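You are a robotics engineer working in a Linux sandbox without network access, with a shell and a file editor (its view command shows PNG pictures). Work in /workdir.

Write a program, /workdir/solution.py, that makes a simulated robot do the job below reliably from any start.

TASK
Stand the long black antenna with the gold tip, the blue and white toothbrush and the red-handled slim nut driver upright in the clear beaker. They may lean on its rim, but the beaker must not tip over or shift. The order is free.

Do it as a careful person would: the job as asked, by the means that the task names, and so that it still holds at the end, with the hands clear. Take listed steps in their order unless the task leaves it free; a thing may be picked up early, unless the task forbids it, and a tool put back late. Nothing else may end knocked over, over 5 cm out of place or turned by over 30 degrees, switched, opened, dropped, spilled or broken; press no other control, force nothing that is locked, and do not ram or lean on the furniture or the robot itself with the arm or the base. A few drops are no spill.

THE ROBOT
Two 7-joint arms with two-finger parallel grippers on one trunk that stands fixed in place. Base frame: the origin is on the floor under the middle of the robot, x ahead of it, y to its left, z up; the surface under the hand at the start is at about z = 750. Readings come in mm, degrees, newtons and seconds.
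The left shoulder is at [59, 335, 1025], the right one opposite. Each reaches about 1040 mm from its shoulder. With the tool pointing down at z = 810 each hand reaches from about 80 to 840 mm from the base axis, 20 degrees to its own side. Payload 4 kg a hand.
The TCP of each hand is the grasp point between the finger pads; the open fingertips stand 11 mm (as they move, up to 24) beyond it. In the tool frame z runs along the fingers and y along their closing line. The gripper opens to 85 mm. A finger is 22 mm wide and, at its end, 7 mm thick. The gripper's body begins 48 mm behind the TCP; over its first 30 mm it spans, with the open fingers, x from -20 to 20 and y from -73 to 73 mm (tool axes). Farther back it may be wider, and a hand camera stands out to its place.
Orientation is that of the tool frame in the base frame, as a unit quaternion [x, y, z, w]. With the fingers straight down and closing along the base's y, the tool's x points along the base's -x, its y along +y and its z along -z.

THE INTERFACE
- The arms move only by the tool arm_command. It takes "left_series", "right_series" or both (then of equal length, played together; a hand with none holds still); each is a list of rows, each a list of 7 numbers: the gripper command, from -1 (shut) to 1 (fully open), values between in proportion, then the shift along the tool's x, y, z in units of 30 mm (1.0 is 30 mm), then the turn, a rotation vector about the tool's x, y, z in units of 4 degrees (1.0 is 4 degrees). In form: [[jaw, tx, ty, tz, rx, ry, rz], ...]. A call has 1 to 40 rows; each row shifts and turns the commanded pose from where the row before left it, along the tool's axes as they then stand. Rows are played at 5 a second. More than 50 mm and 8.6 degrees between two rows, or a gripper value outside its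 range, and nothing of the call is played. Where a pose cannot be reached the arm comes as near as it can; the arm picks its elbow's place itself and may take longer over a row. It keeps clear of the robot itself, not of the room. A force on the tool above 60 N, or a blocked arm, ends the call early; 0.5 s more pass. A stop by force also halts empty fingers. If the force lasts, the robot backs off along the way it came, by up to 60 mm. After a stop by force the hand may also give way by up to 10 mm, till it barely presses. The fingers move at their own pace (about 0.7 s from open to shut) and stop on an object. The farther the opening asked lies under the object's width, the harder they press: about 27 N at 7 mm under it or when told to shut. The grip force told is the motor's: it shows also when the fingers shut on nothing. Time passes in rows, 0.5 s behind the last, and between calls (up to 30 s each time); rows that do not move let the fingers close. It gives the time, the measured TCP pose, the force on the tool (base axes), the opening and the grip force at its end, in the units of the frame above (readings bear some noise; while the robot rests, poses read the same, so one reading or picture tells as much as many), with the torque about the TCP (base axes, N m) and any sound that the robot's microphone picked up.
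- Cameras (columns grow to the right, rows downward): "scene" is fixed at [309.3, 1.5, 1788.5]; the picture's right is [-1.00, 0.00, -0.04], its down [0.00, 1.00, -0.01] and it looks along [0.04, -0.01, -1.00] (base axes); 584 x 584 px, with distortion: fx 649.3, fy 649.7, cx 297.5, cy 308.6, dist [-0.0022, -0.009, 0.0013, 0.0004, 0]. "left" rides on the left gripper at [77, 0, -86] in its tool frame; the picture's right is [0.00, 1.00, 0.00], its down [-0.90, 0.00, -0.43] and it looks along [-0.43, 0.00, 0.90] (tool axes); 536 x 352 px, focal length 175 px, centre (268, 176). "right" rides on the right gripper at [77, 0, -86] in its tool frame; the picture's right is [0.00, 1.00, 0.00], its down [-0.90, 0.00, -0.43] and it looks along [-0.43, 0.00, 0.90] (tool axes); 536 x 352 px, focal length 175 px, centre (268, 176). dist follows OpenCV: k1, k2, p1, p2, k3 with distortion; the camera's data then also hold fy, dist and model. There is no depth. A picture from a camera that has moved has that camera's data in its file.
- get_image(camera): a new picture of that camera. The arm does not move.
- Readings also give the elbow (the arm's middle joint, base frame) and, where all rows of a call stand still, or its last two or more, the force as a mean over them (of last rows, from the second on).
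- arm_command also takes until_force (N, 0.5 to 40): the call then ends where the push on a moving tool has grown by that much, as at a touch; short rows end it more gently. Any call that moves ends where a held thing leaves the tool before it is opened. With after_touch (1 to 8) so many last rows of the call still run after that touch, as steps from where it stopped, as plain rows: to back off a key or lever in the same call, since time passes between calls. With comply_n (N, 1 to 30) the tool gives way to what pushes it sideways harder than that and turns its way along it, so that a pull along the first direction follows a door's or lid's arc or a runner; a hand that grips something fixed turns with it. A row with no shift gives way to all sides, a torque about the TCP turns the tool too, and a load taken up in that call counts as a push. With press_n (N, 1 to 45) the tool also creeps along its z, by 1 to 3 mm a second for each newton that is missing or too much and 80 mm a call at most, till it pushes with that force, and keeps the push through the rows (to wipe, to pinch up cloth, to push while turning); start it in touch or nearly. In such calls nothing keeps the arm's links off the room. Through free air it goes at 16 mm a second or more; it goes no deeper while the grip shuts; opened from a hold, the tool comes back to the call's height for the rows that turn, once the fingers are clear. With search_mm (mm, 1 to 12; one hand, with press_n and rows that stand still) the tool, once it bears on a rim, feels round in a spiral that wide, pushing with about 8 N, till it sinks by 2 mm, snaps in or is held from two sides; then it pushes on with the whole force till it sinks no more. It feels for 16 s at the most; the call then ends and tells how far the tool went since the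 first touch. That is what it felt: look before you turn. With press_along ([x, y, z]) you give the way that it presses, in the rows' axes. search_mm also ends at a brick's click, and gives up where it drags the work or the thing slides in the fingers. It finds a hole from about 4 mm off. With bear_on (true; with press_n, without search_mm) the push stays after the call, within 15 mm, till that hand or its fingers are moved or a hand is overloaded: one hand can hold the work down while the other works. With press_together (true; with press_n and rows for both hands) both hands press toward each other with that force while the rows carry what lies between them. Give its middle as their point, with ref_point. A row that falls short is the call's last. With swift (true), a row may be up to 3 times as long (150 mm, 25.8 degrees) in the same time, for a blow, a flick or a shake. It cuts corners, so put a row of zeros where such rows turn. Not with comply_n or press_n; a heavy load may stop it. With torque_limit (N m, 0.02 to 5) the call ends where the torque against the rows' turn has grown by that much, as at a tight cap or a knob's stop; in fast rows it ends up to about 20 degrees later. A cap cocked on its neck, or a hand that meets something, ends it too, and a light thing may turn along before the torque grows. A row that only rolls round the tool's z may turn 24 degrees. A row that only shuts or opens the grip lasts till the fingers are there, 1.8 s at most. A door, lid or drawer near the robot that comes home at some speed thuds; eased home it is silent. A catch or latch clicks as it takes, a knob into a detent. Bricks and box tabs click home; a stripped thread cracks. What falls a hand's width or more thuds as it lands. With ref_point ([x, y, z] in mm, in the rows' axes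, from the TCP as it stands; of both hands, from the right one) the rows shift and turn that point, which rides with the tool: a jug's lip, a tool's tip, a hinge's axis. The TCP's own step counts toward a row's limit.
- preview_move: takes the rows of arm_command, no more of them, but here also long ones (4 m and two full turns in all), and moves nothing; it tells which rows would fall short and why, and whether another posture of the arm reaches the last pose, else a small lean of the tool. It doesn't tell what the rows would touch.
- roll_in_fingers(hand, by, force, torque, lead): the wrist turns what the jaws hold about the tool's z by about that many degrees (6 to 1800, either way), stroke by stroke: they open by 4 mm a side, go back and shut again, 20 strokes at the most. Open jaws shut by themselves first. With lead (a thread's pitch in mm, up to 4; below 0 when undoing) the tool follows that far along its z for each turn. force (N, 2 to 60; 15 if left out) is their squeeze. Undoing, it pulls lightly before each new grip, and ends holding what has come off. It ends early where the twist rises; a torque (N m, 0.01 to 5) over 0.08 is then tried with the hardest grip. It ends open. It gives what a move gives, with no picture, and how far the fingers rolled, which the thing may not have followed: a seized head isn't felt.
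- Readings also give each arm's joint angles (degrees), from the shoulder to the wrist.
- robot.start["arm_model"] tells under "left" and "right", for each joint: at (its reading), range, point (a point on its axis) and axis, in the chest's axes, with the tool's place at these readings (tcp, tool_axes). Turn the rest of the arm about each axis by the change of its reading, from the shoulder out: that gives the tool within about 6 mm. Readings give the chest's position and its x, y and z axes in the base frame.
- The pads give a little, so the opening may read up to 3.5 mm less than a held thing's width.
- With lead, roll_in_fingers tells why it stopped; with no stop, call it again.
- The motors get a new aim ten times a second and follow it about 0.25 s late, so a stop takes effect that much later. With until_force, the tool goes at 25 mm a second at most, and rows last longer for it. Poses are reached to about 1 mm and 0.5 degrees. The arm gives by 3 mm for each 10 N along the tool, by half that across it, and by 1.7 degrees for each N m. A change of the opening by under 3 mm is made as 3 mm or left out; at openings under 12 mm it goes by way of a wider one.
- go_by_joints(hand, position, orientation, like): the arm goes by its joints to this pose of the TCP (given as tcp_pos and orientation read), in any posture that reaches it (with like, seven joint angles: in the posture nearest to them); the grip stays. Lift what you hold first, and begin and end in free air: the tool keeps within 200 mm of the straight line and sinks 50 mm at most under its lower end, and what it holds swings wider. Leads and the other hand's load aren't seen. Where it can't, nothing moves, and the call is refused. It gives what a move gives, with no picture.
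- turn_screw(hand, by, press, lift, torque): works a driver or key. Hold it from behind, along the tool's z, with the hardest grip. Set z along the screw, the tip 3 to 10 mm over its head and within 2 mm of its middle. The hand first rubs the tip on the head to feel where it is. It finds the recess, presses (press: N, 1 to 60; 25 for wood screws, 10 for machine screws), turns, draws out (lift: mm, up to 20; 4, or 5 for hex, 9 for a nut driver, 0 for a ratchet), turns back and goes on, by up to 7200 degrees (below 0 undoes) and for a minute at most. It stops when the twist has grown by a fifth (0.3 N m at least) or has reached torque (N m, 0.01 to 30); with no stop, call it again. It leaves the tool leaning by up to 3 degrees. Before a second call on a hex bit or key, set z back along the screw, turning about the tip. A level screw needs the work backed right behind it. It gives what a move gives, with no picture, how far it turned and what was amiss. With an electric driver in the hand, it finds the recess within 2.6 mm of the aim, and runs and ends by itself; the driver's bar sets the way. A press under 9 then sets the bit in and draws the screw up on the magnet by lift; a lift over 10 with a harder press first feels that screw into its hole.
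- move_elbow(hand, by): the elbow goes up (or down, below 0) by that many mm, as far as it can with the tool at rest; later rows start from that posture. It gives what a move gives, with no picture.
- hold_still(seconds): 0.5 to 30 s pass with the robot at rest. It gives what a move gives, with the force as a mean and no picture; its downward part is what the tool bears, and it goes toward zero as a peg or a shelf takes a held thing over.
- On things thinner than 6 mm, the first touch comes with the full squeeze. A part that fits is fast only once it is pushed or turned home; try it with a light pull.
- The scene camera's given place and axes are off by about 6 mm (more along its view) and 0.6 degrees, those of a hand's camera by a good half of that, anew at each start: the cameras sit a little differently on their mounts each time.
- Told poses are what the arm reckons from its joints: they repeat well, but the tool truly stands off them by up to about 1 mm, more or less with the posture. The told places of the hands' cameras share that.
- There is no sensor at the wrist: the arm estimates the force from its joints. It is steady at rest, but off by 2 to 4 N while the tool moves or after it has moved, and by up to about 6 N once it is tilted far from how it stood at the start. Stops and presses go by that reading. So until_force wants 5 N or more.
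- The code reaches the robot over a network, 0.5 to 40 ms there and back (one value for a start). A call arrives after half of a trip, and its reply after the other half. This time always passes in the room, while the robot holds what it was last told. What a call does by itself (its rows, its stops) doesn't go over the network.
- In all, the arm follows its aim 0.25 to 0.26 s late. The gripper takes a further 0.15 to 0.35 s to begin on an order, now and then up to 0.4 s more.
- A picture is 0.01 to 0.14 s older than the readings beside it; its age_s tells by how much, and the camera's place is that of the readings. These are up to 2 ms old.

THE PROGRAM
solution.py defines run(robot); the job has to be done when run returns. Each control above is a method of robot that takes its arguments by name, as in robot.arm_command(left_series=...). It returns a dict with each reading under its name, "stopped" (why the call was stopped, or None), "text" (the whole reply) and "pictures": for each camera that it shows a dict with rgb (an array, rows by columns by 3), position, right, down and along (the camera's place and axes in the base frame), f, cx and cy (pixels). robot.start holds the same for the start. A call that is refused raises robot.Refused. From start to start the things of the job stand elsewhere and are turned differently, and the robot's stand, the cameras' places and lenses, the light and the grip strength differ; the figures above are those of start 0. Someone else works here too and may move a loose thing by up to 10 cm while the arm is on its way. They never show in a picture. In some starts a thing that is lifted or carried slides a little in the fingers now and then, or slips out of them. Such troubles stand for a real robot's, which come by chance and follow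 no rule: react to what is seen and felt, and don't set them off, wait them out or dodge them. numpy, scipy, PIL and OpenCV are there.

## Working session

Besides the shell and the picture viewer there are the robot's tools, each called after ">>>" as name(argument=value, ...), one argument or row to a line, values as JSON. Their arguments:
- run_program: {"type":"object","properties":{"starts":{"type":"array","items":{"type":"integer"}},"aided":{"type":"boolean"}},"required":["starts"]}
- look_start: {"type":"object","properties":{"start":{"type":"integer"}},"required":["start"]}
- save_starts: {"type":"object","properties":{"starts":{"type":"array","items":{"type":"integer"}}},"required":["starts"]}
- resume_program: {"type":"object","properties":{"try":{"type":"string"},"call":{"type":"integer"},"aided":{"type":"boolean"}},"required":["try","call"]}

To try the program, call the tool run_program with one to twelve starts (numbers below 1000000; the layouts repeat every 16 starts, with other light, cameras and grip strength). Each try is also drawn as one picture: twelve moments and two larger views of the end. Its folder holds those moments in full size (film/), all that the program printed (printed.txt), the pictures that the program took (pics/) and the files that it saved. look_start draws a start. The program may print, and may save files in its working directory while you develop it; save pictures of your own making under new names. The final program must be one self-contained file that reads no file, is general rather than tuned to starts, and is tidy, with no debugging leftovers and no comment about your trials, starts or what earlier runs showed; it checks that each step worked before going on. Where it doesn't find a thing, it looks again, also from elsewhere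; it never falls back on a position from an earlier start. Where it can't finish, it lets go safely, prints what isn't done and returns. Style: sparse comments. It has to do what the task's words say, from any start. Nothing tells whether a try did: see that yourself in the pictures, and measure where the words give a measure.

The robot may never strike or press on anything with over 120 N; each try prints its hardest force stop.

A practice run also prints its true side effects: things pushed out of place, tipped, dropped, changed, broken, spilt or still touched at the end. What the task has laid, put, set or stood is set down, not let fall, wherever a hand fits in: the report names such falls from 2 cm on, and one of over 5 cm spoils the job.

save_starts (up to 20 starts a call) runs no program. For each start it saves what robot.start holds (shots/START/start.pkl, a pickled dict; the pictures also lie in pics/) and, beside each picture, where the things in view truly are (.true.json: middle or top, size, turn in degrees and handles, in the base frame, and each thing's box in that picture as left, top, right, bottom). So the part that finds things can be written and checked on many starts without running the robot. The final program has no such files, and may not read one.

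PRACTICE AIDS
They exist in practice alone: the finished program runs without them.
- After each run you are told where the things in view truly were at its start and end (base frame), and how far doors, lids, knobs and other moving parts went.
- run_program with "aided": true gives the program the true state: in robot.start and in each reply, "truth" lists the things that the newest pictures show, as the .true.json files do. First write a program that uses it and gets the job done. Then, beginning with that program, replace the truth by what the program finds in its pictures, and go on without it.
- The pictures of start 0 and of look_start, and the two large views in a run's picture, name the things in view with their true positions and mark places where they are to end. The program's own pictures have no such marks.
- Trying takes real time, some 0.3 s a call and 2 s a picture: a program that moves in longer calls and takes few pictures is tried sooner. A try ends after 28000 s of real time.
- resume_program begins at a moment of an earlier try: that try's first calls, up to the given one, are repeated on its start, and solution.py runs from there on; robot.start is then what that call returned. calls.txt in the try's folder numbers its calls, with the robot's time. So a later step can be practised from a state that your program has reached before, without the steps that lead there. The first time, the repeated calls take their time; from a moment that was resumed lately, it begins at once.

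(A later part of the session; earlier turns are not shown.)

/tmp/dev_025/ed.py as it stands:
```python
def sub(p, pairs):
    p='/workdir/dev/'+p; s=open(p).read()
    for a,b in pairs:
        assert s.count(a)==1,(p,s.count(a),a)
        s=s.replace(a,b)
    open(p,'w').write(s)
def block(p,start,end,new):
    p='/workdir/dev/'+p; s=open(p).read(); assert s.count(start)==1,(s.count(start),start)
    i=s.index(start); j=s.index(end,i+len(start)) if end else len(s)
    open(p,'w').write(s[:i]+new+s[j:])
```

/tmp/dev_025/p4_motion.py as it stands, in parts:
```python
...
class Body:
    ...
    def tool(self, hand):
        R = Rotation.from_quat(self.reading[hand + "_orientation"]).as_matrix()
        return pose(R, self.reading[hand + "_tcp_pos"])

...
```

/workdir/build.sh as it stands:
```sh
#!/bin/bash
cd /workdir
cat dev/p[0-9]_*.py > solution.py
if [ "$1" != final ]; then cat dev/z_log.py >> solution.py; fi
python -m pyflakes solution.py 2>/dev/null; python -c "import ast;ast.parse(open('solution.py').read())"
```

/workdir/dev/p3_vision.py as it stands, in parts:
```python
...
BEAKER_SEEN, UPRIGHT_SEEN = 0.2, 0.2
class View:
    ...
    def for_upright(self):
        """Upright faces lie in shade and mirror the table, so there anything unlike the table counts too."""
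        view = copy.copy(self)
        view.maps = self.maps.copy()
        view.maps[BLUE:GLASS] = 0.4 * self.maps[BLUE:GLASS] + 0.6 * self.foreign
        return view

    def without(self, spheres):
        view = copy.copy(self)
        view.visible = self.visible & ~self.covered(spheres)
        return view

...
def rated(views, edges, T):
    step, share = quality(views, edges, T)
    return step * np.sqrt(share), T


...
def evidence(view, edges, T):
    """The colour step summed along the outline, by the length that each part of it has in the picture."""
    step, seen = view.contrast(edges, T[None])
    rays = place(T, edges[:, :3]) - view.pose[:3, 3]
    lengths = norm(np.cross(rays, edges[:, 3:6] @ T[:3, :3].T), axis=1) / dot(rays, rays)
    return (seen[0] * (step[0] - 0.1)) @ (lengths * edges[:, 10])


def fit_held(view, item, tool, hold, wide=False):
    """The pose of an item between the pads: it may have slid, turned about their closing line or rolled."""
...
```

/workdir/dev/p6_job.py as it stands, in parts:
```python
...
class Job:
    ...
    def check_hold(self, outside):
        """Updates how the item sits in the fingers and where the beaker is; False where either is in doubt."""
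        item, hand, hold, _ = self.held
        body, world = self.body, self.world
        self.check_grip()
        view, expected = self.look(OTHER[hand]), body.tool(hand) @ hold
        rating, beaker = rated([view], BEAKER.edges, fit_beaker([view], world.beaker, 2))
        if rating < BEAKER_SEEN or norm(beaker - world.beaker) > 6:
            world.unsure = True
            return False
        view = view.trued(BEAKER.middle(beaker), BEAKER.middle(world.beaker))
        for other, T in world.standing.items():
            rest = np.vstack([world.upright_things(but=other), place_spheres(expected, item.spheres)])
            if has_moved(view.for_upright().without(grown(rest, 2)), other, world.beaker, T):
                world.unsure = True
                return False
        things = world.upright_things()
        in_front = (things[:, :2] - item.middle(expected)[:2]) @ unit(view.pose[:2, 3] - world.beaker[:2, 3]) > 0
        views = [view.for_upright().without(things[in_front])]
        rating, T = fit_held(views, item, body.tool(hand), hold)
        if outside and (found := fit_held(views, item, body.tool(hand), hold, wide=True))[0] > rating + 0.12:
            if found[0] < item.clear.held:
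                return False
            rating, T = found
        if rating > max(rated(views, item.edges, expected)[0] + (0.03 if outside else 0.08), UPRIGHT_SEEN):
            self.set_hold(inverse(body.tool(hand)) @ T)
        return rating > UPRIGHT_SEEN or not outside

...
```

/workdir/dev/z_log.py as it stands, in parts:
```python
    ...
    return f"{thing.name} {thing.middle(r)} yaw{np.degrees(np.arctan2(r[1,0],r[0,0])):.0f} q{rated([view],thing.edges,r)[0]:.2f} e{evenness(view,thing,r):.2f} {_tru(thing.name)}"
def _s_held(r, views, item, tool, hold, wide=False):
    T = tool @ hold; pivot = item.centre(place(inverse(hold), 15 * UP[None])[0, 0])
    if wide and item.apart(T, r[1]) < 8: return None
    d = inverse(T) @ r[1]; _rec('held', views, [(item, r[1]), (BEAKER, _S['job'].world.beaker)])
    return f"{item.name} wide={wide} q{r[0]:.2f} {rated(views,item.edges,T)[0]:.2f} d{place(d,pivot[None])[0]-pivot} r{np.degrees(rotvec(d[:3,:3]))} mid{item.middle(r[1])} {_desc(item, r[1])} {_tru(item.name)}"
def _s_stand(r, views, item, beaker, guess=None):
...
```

```bash
cd /workdir; cat > /tmp/e.py <<'E'
exec(open('/workdir/dev/ed.py').read())
sub('p6_job.py',[('''        views = [view.for_upright().without(things[in_front])]
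        rating, T = fit_held(views, item, body.tool(hand), hold)
        if outside and (found := fit_held(views, item, body.tool(hand), hold, wide=True))[0] > rating + 0.12:
            if found[0] < item.clear.held:
                return False
            rating, T = found
        if rating > max(rated(views, item.edges, expected)[0] + (0.03 if outside else 0.08), UPRIGHT_SEEN):
''','''        view = view.for_upright().without(things[in_front])
        rating, T = rated([view], item.edges, fit_held(view, item, body.tool(hand), hold))
        if outside:
            better, slid = rated([view], item.edges, fit_held(view, item, body.tool(hand), hold, wide=True))
            if better > rating + 0.08 and evidence(view, item.edges, slid) > 1.1 * evidence(view, item.edges, T):
                if better < item.clear.held:
                    return False
                rating, T = better, slid
        if rating > max(rated([view], item.edges, expected)[0] + (0.03 if outside else 0.08), UPRIGHT_SEEN):
''')])
sub('z_log.py',[('''def _s_held(r, views, item, tool, hold, wide=False):
''','''def _s_held(r, view, item, tool, hold, wide=False):
    views = [view]; r = rated(views, item.edges, r)
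'''),("q{r[0]:.2f} {rated(views,item.edges,T)[0]:.2f} d","q{r[0]:.2f} {rated(views,item.edges,T)[0]:.2f} ev{evidence(view,item.edges,r[1])*100:.1f} d")])
E
python3 /tmp/e.py; cat dev/p5_plan.py
```

```text
# ---------------------------------------------------------------- planning

LIFT = 95.0
SPREAD = 24.0
RELEASE = 14.0
RETREAT = 75.0
HOVER = 3.0
CAMERA = np.array([77.0, 0, -86])
# The toothbrush's foot slides on the glass, so the other two stand close together behind it.
FORMATION = {DRIVER: rad(130), ANTENNA: rad(-145), BRUSH: 0.0}


def beaker_spheres(beaker):
    ring = heading(rad(np.arange(0, 360, 18)))
    walls = [(*(r * d + z * UP), size) for r, z, size in ((30, 66, 5.5), (23, 50, 12), (19, 16, 13)) for d in ring]
    return place_spheres(beaker, np.array(walls + [(0, 0, 36, 32)]))


def grown(spheres, by):
    return spheres + (0, 0, 0, by)


def short_of(gap, wanted, scale):
    return (np.maximum(0, wanted - gap) / scale) ** 2


def standing_pose(item, foot, lean, way, roll):
    """In the beaker's frame: foot on the floor, leaning toward the heading `way`; at roll 0 the bend points that way."""
    u = heading(way)
    axis = u * np.sin(lean)[..., None] + UP * np.cos(lean)[..., None]
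    R = frame(axis, u)[..., [2, 0, 1]] @ turn(EX, roll)
    s = item.spheres[0, 0]
    height = FLOOR_Z + s * (np.cos(lean) + np.sin(lean))
    return pose(R, np.concatenate([foot, height[..., None]], -1) - axis * s)


def wall_gap(item, T):
    s = np.arange(4, 104, 3.0)
    centre, (wide, tall) = place(T, item.centre(s)), item.radii(s).T
    k = dot(unit(centre * (1, 1, 0)), T[..., None, :3, 1]) ** 2
    gap = np.interp(centre[..., 2], (FLOOR_Z, RIM_Z), (FLOOR_RADIUS, RIM_INNER)) - norm(centre[..., :2], axis=-1)
    above = centre[..., 2] - RIM_Z
    gap = np.where(above > 0, np.hypot(np.maximum(gap, 0), above), gap)
    return (gap - np.sqrt(wide ** 2 * k + tall ** 2 * (1 - k))).min(-1)


def lean_to_rim(item, foot, way, roll, gap):
    lean = np.full(np.shape(way), rad(24))
    for step in rad(24) / 2 ** np.arange(1, 8):
        lean = lean + np.where(wall_gap(item, standing_pose(item, foot, lean, way, roll)) > gap, step, -step)
    return lean


def item_track(item, foot, way, roll, entry):
    """The item's poses in the beaker's frame: above the rim, on the way down, and leaning just short of the rim."""
    lean = np.full(len(way), item.lean) if item.flat_foot else lean_to_rim(item, foot, way, roll, 1.8)
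    inside = standing_pose(item, foot, lean * entry, way, roll)
    down = [shifted(inside, inside[..., :3, 0] * d) for d in (88, 66, 46, 26, 6)]
    return np.stack(down + [shifted(standing_pose(item, foot, lean, way, roll), HOVER * UP)], 1), lean


def track_cost(item, track, lean, inside):
    wall = wall_gap(item, track[:, 1:5]).min(1)
    beside = gaps(place_spheres(track, item.spheres), inside).min(1)
    cost = short_of(wall, 5.5, 2.5) + short_of(beside, 4, 3) + ((lean - item.lean) / rad(4.5)) ** 2
    return np.where((wall > 2.5) & (beside > -3), cost, np.inf)


def free_slots(item, inside, ways):
    """For each heading, the best foot place and entry slant among the things that are in the beaker already."""
    way, out, aside, entry = combos(ways, np.arange(-12, 19, 2.0), [-16, -8, 0, 8, 16], [0.15, 0.5, 0.85])
    keep = np.hypot(out, aside) < FLOOR_RADIUS - item.radii(5).min() - 2.5
    way, out, aside, entry = way[keep], out[keep], aside[keep], entry[keep]
    foot = (heading(way) * out[:, None] + heading(way + np.pi / 2) * aside[:, None])[:, :2]
    track, lean = item_track(item, foot, way, np.full(len(way), 0 if item.curved else np.pi / 2), entry)
    own = (aside / 9) ** 2 + item.flat_foot * ((out - 14) / 2) ** 2
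    cost = track_cost(item, track, lean, inside) + own
    best = np.argmin(cost.reshape(len(ways), -1), 1) + np.arange(len(ways)) * (len(way) // len(ways))
    best = best[np.isfinite(cost[best])]
    return foot[best], way[best], entry[best], own[best]


def grasp_pose(item, T, s, tilt, side):
    """Fingertips astride the item, on the table unless it is propped up; the tool tilted toward the item's foot."""
    toward = unit(-(T[:3, :3] @ item.tangent(s)) * (1, 1, 0))
    R = frame(toward * np.sin(tilt) - UP * np.cos(tilt), side * toward)
    tip, centre = fingertip(8.0), place(T, item.centre([s]))[0]
    p = centre - R @ (0, 0, tip - item.rest)
    ground = max(TABLE, centre[2] - item.rest - 4) if item.propped(T) else TABLE
    return pose(R, (p[0], p[1], ground + tip * np.cos(tilt) + 11 * abs(np.sin(tilt))))


def camera_poses(target, elevations, distances):
    """Tool poses that show the target clear of the fingers, with each one's elevation and distance."""
    azimuth, elevation, distance, roll = combos(rad(np.arange(0, 360, 15)), rad(elevations), distances,
                                                rad(np.arange(0, 360, 30)))
    view = -heading(azimuth) * np.cos(elevation)[:, None] - UP * np.sin(elevation)[:, None]
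    R = frame(view, heading(azimuth)) @ turn(UP, roll)
    sight = unit((-0.12, 0, 1))
    R = R @ frame(sight, EX).T
    return pose(R, target - apply(R, CAMERA + distance[:, None] * sight)), elevation, distance


Plan = namedtuple("Plan", "cost hand settings joints track")


class World:
    """What is known of the table, and the plans that follow from it."""

    def __init__(self, body):
        self.body = body
        self.beaker, self.lying, self.standing, self.tried = None, {}, {}, []
        self.bearings, self.lost, self.unsure, self.dropped = {}, set(), False, {}
        self.cells = table_grid(10, 0, (220, 1100, -950, 950))
        self.bare = np.zeros(self.cells.shape[:2], bool)
        self.parked = {hand: self.side_posture(hand) for hand in HANDS}

    def note_bare(self, view):
        wood, seen = view.on_plane(view.wood, self.cells)
        self.bare |= seen & (wood > 0.5)

    def bareness(self, points, cells=1):
        """The share of bare table in a square of so many cells under each point."""
        share = cv2.blur(self.bare.astype(np.float32), (cells, cells), borderType=cv2.BORDER_CONSTANT)
        index = np.round((points[..., :2] - self.cells[0, 0, :2]) / 10).astype(int)
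        i, j = np.moveaxis(np.clip(index, 0, np.array(share.shape) - 1), -1, 0)
        return share[i, j] * ((i == index[..., 0]) & (j == index[..., 1]))

    def drop_risk(self, load):
        """A load is carried low, over bare table within reach, and not over the beaker: the cost of tool poses."""
        def risk(tools):
            points = place(tools, load[[0, len(load) // 2, -1], :3])
            middle, beside = points[..., 1, :], norm(points[..., :2] - self.beaker[:2, 3], axis=-1).min(-1)
            taken = 2 - (self.bareness(points, 13) + self.bareness(points, 29)).mean(-1)
            return (short_of(beside, 190, 55) + 4 * taken + short_of(TABLE - middle[..., 2], -170, 100)
                    + short_of(-norm(middle[..., :2], axis=-1), -580, 100))
        return risk if len(load) else None

    def clutter(self):
        """Spheres over every part of the table that has not been seen bare, apart from the job's own things."""
        taken = cv2.morphologyEx((~self.bare).astype(np.uint8), cv2.MORPH_OPEN, np.ones((2, 2), np.uint8))
        cells = self.cells[1::3, 1::3][cv2.dilate(taken, np.ones((2, 2), np.uint8))[1::3, 1::3] > 0]
        own = np.vstack([self.obstacles(), self.flat_things()]) * (1, 1, 0, 1) + (0, 0, TABLE, 0)
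        cells = np.column_stack([cells + 42 * UP, np.full(len(cells), 28.0)])
        return cells[gaps(cells[:, None] - (0, 0, 42, 28), own) > 18]

    def upright_things(self, but=None):
        return np.vstack([NOTHING] + [place_spheres(self.beaker @ T, item.spheres)
                                      for item, T in self.standing.items() if item is not but])

    def flat_things(self, but=None):
        return np.vstack([NOTHING] + [place_spheres(T, item.spheres)
                                      for item, T in self.lying.items() if item is not but])

    def obstacles(self):
        return NOTHING if self.beaker is None else np.vstack([beaker_spheres(self.beaker), self.upright_things()])

    def swung(self):
        """Where the beaker's contents would be after rolling some way along its rim."""
        return np.vstack([NOTHING] + [place_spheres(self.beaker @ pose(turn(UP, angle), 0 * UP) @ T, item.spheres[::2])
                                      for item, T in self.standing.items() for angle in rad([-45, -22, 22, 45])])

    def halo(self):
        """All the room that the beaker's contents could take up."""
        filled = self.beaker is not None and (self.standing or self.lost or self.unsure)
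        return place_spheres(self.beaker, np.array([(0, 0, 138, 105.0)])) if filled else NOTHING

    def side_posture(self, hand):
        """A posture with the hand raised at the arm's own side."""
        arm = self.body.arms[hand]
        poses = pose(frame(-UP, heading(rad(np.arange(0, 360, 30)))), (290, arm.side * 610, TABLE + 300))
        options = arm.postures(poses).reshape(-1, 7)
        return options[np.argmin(arm.strain(options) + 0.1 * np.abs(options[:, [4, 6]]).sum(1))]

    def beside_parked(self, hand):
        return self.body.other(hand, self.parked[OTHER[hand]])

    def clutter_cost(self, hand, shape, clutter):
        def cost(_, q):
            spheres = np.concatenate(self.body.arms[hand].spheres(q, shape[8:]), -2)
            return np.minimum(short_of(gaps(spheres, clutter), 12, 15), 6)
        return cost

    def grasps(self, item, holds=None, tilts=None):
        """Ways to take the lying item, best first."""
        T, found = self.lying[item], []
        solid, flat, clutter = self.obstacles(), self.flat_things(item), self.clutter()
        for settings in zip(*combos(holds or item.holds, rad(tilts or item.tilts), [1, -1])):
            G, shape = grasp_pose(item, T, *settings), gripper_spheres(item.width(settings[0]) + SPREAD)
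            path = shifted(G, np.linspace(LIFT, 0, 6)[:, None] * UP)
            gap = min(gaps(place_spheres(path, shape), solid).min(), gaps(place_spheres(G, shape), flat) + 2)
            if gap < 2:
                continue
            cost = short_of(gap, 14, 6) + abs(settings[0] - item.best_hold) / 40 + abs(settings[1]) / rad(20)
            soles = place(G, shape[:4, :3] + (0, 0, 5))
            cost += 2 * (1 - self.bareness(soles).mean())
            for view in self.dropped.get(item, ()):
                swept = np.linspace(soles, (soles + soles.mean(0)) / 2 + 8 * UP, 4)
                cost += 6 * (1 - view.on_plane(view.wood, swept)[0].mean())
            for hand in HANDS:
                choice = self.body.choose(hand, path[None, [0, 3, 5]], np.array([cost]), NOTHING, shape,
                                          self.beside_parked(hand), self.clutter_cost(hand, shape, clutter),
                                          self.parked[hand])
                if choice:
                    repeats = self.tried.count((item, hand, settings))
                    found.append(Plan(choice[0] + 0.7 * repeats, hand, settings, choice[2][0], None))
        return sorted(found, key=lambda plan: plan.cost)

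    def slots(self, item, turns=rad(np.arange(0, 360, 15))):
        bearing = self.bearings.get(item, 0.0)
        inside = place_spheres(inverse(self.beaker), self.upright_things())
        foot, way, entry, cost = free_slots(item, inside, bearing + turns)
        return foot, way, entry, cost + (item in self.bearings) * np.minimum((wrap(way - bearing) / rad(20)) ** 2, 4)

    def arrange(self):
        """Settles which way each item is to lean, by playing the rest of the job through for each choice."""
        grasps = {item: list({(plan.hand, plan.settings[2]): plan for plan in self.grasps(item)[::-1]}.values())
                  for item in ITEMS if item in self.lying}
        least = np.inf
        for way, side in zip(*combos(rad(np.arange(0, 360, 20)), (1, -1))):
            trial = copy.copy(self)
            trial.lying, trial.standing = dict(self.lying), dict(self.standing)
            trial.bearings = {item: way + side * offset for item, offset in FORMATION.items()}
            leans = {item: item.middle(T) for item, T in self.standing.items()}
            total = sum((wrap(np.arctan2(y, x) - trial.bearings[item]) / rad(20)) ** 2 for item, (x, y, _) in leans.items())
            for item in grasps:
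                plan = total < least and trial.plan(item, trial.slots(item, np.zeros(1)), grasps[item])
                total += plan.cost if plan else 25
                if plan:
                    trial.standing[item] = inverse(self.beaker) @ shifted(plan.track[-1], -HOVER * UP)
                    del trial.lying[item]
            if total < least:
                least, self.bearings = total, trial.bearings

    def insertion(self, item, hand, hold, slots, since, other, near=None):
        """The best way into the beaker for an item that sits in the hand at `hold`: (cost, item track, joints)."""
        k, roll = combos(np.arange(len(slots[0])), rad(np.arange(0, 360, 15)))
        if not len(k):
            return None
        foot, way, entry, cost = (a[k] for a in slots)
        track, lean = item_track(item, foot, way, roll, entry)
        upright = self.upright_things()
        cost = cost + track_cost(item, track, lean, place_spheres(inverse(self.beaker), upright))
        cost += 1.2 * (1 - np.cos(roll)) if item.curved else item.flatness * np.cos(roll) ** 2
        track = self.beaker @ track
        for other_item, T in self.lying.items():
            if other_item is not item:
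                shape = place_spheres(grasp_pose(other_item, T, other_item.best_hold, 0, 1), gripper_spheres(35))
                cost += 0.5 * np.minimum(short_of(gaps(place_spheres(track[:, -1], item.spheres), shape), 35, 15), 6)
        tools = track @ inverse(hold)
        width = item.width(item.best_hold)
        shut, open_ = gripper_spheres(width), gripper_spheres(width + RELEASE)
        away = tools[:, -1:] @ pose(np.eye(3), -UP * np.linspace(0, RETREAT, 4)[:, None])
        solid = self.obstacles()
        gap = np.minimum(gaps(place_spheres(tools, shut), solid).min(1), gaps(place_spheres(away, open_), solid).min(1))
        low = lowest(place_spheres(away, open_)).min(1) - TABLE
        cost += short_of(gap, 20, 7) + short_of(low, 50, 25)
        cost += np.minimum(short_of(gaps(place_spheres(tools[:, ::2], shut), self.swung()).min(1), 15, 18), 2)
        wait = shifted(tools[:, 0], -90 * unit(tools[:, 0, :3, 2] * (1, 1, 0)) + 15 * UP)
        keep = np.isfinite(cost) & (gap > 5) & (low > 18)
        if near is not None:
            keep &= norm(rotvec(tr(near[:3, :3]) @ tools[:, 0, :3, :3]), axis=-1) < rad(30)
            wait = np.broadcast_to(near, wait.shape)
        paths = np.stack([wait, tools[:, 0], tools[:, 4], away[:, -1], tools[:, 5]], 1)[keep]
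        shape = np.vstack([shut, place_spheres(hold, item.spheres[::2])])
        choice = self.body.choose(hand, paths, cost[keep], solid, shape, other,
                                  self.clutter_cost(hand, shut, self.clutter()), since, near is not None)
        return choice and (choice[0], track[keep][choice[1]], choice[2])

    def plan(self, item, slots, grasps):
        """The best of the grasps for which there is also a way into the beaker."""
        T, best = self.lying[item], None
        for grasp in sorted(grasps, key=lambda plan: plan.cost):
            if best and grasp.cost + 0.5 > best.cost:
                break
            hold = inverse(grasp_pose(item, T, *grasp.settings)) @ T
            way = self.insertion(item, grasp.hand, hold, slots, grasp.joints, self.beside_parked(grasp.hand))
            if way and (not best or grasp.cost + way[0] < best.cost):
                best = grasp._replace(cost=grasp.cost + way[0], track=way[1])
        return best

    def any_grasp(self, item):
        """For an item that cannot go into the beaker from where it lies: the best grasp anywhere along it."""
        found = self.grasps(item, range(14, int(item.length) - 12, 12), (0, 20, -20, 40, -40))
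        return found[0] if found else None

    def way_clear(self, item, T, G):
        """The shift along the table after which the grasped item can be lifted clear of the beaker."""
        own = place_spheres(T, item.spheres)
        both = np.vstack([own, place_spheres(G, gripper_spheres(8))])
        way, distance = combos(rad(np.arange(0, 360, 30)), (0, 20, 45, 80))
        aside, t = heading(way) * distance[:, None], np.linspace(0, 1, 7)[:, None]
        slide, rise = (pose(np.eye(3), by) for by in (aside[:, None] * t, aside[:, None] + t * LIFT * UP))
        sliding, rising = (gaps(place_spheres(P, both), self.obstacles()) for P in (slide, rise))
        cost = short_of(sliding.min(1), min(sliding[0, 0], 10), 1) + short_of(rising.min(1), 15, 5) + distance / 40
        cost += (distance > 0) * 6 * (1 - self.bareness(place(slide, own[:, :3])).mean((1, 2)))
        return aside[np.argmin(cost)]

    def laying(self, item, hand, hold):
        """Where to lay a held item down, on open table: the tool's pose there and the joints above it, or None."""
        axis = hold[:3, :3] @ unit(item.centre(item.length) - item.centre(0))
        pitch = np.clip(np.arctan(axis[2] / (axis[0] or 1e-6)), -rad(45), rad(45))
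        x, y, yaw = combos(np.arange(300, 620, 45), np.arange(-330, 400, 45), rad(np.arange(0, 360, 30)))
        R = frame(-UP, heading(yaw)) @ turn(EY, pitch)
        load = place_spheres(hold, item.spheres)
        shape = np.vstack([gripper_spheres(8 + SPREAD), load[::2]])
        tools = pose(R, np.column_stack([x, y, TABLE - lowest(place_spheres(pose(R, 0 * UP), shape))]))
        laid, here = place_spheres(tools, load), self.body.tool(hand)[:2, 3]
        spot = laid[..., :2].mean(1)
        cost = 12 * (1 - self.bareness(laid[..., :3], 11).mean(1)) + norm(spot - here, axis=1) / 250
        cost += short_of(gaps(laid, self.obstacles()), 170, 50) + norm(spot - (430, 0), axis=1) / 150
        cost += short_of(gaps(laid, self.flat_things(item)), 55, 15)
        best = np.argsort(cost)[:400]
        paths = shifted(tools[best, None], np.array([[LIFT + 15], [0]]) * UP)
        way = self.body.choose(hand, paths, cost[best], self.obstacles(), shape, self.beside_parked(hand))
        return way and (tools[best[way[1]]], way[2][0])

    def lookout(self, hand, target, elevations, distances, other, extra=None):
        """Joints that point the hand's camera at the target, or None."""
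        poses, elevation, distance = camera_poses(target, elevations, distances)
        cost = np.abs(np.degrees(elevation) - elevations[0]) / 25 + np.abs(distance - distances[0]) / 60
        cost = cost + extra(poses) if extra else cost
        shape, solid = gripper_spheres(85), np.vstack([grown(self.obstacles(), 25), grown(self.halo(), 10)])
        spheres = place_spheres(poses, shape)
        keep = (gaps(spheres, other) > 40) & (gaps(spheres, solid) > 5)
        keep &= lowest(spheres) > Body.CRUISE + 5
        choice = self.body.choose(hand, poses[keep, None], cost[keep], solid, shape, grown(other, 10))
        return choice and choice[2][0]

    def sight_cost(self, tools, points, hidden):
        """For tool poses: how much of the points their camera would miss, or see against anything but bare table."""
        eyes = place(tools, CAMERA[None])
        rays = unit(points - eyes)
        x, y, z = np.moveaxis(rays @ tools[:, :3, :3], -1, 0)
        missed = (x > 0.28 * z) | (x < -0.65 * z) | (np.abs(y) > 1.1 * z) | in_line(rays, hidden[:, :3] - eyes, hidden[:, 3])
        behind = eyes + rays * (TABLE - eyes[..., 2:]) / np.minimum(rays[..., 2:], -0.01)
        return 7 * missed.mean(1) + 2.5 * (1 - self.bareness(behind).mean(1))
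```

```bash
cd /workdir; ./build.sh; python3 -c "import ast;ast.parse(open('solution.py').read())"; python3 -m pyflakes solution.py 2>/dev/null | head
```

```text
(no output)
```

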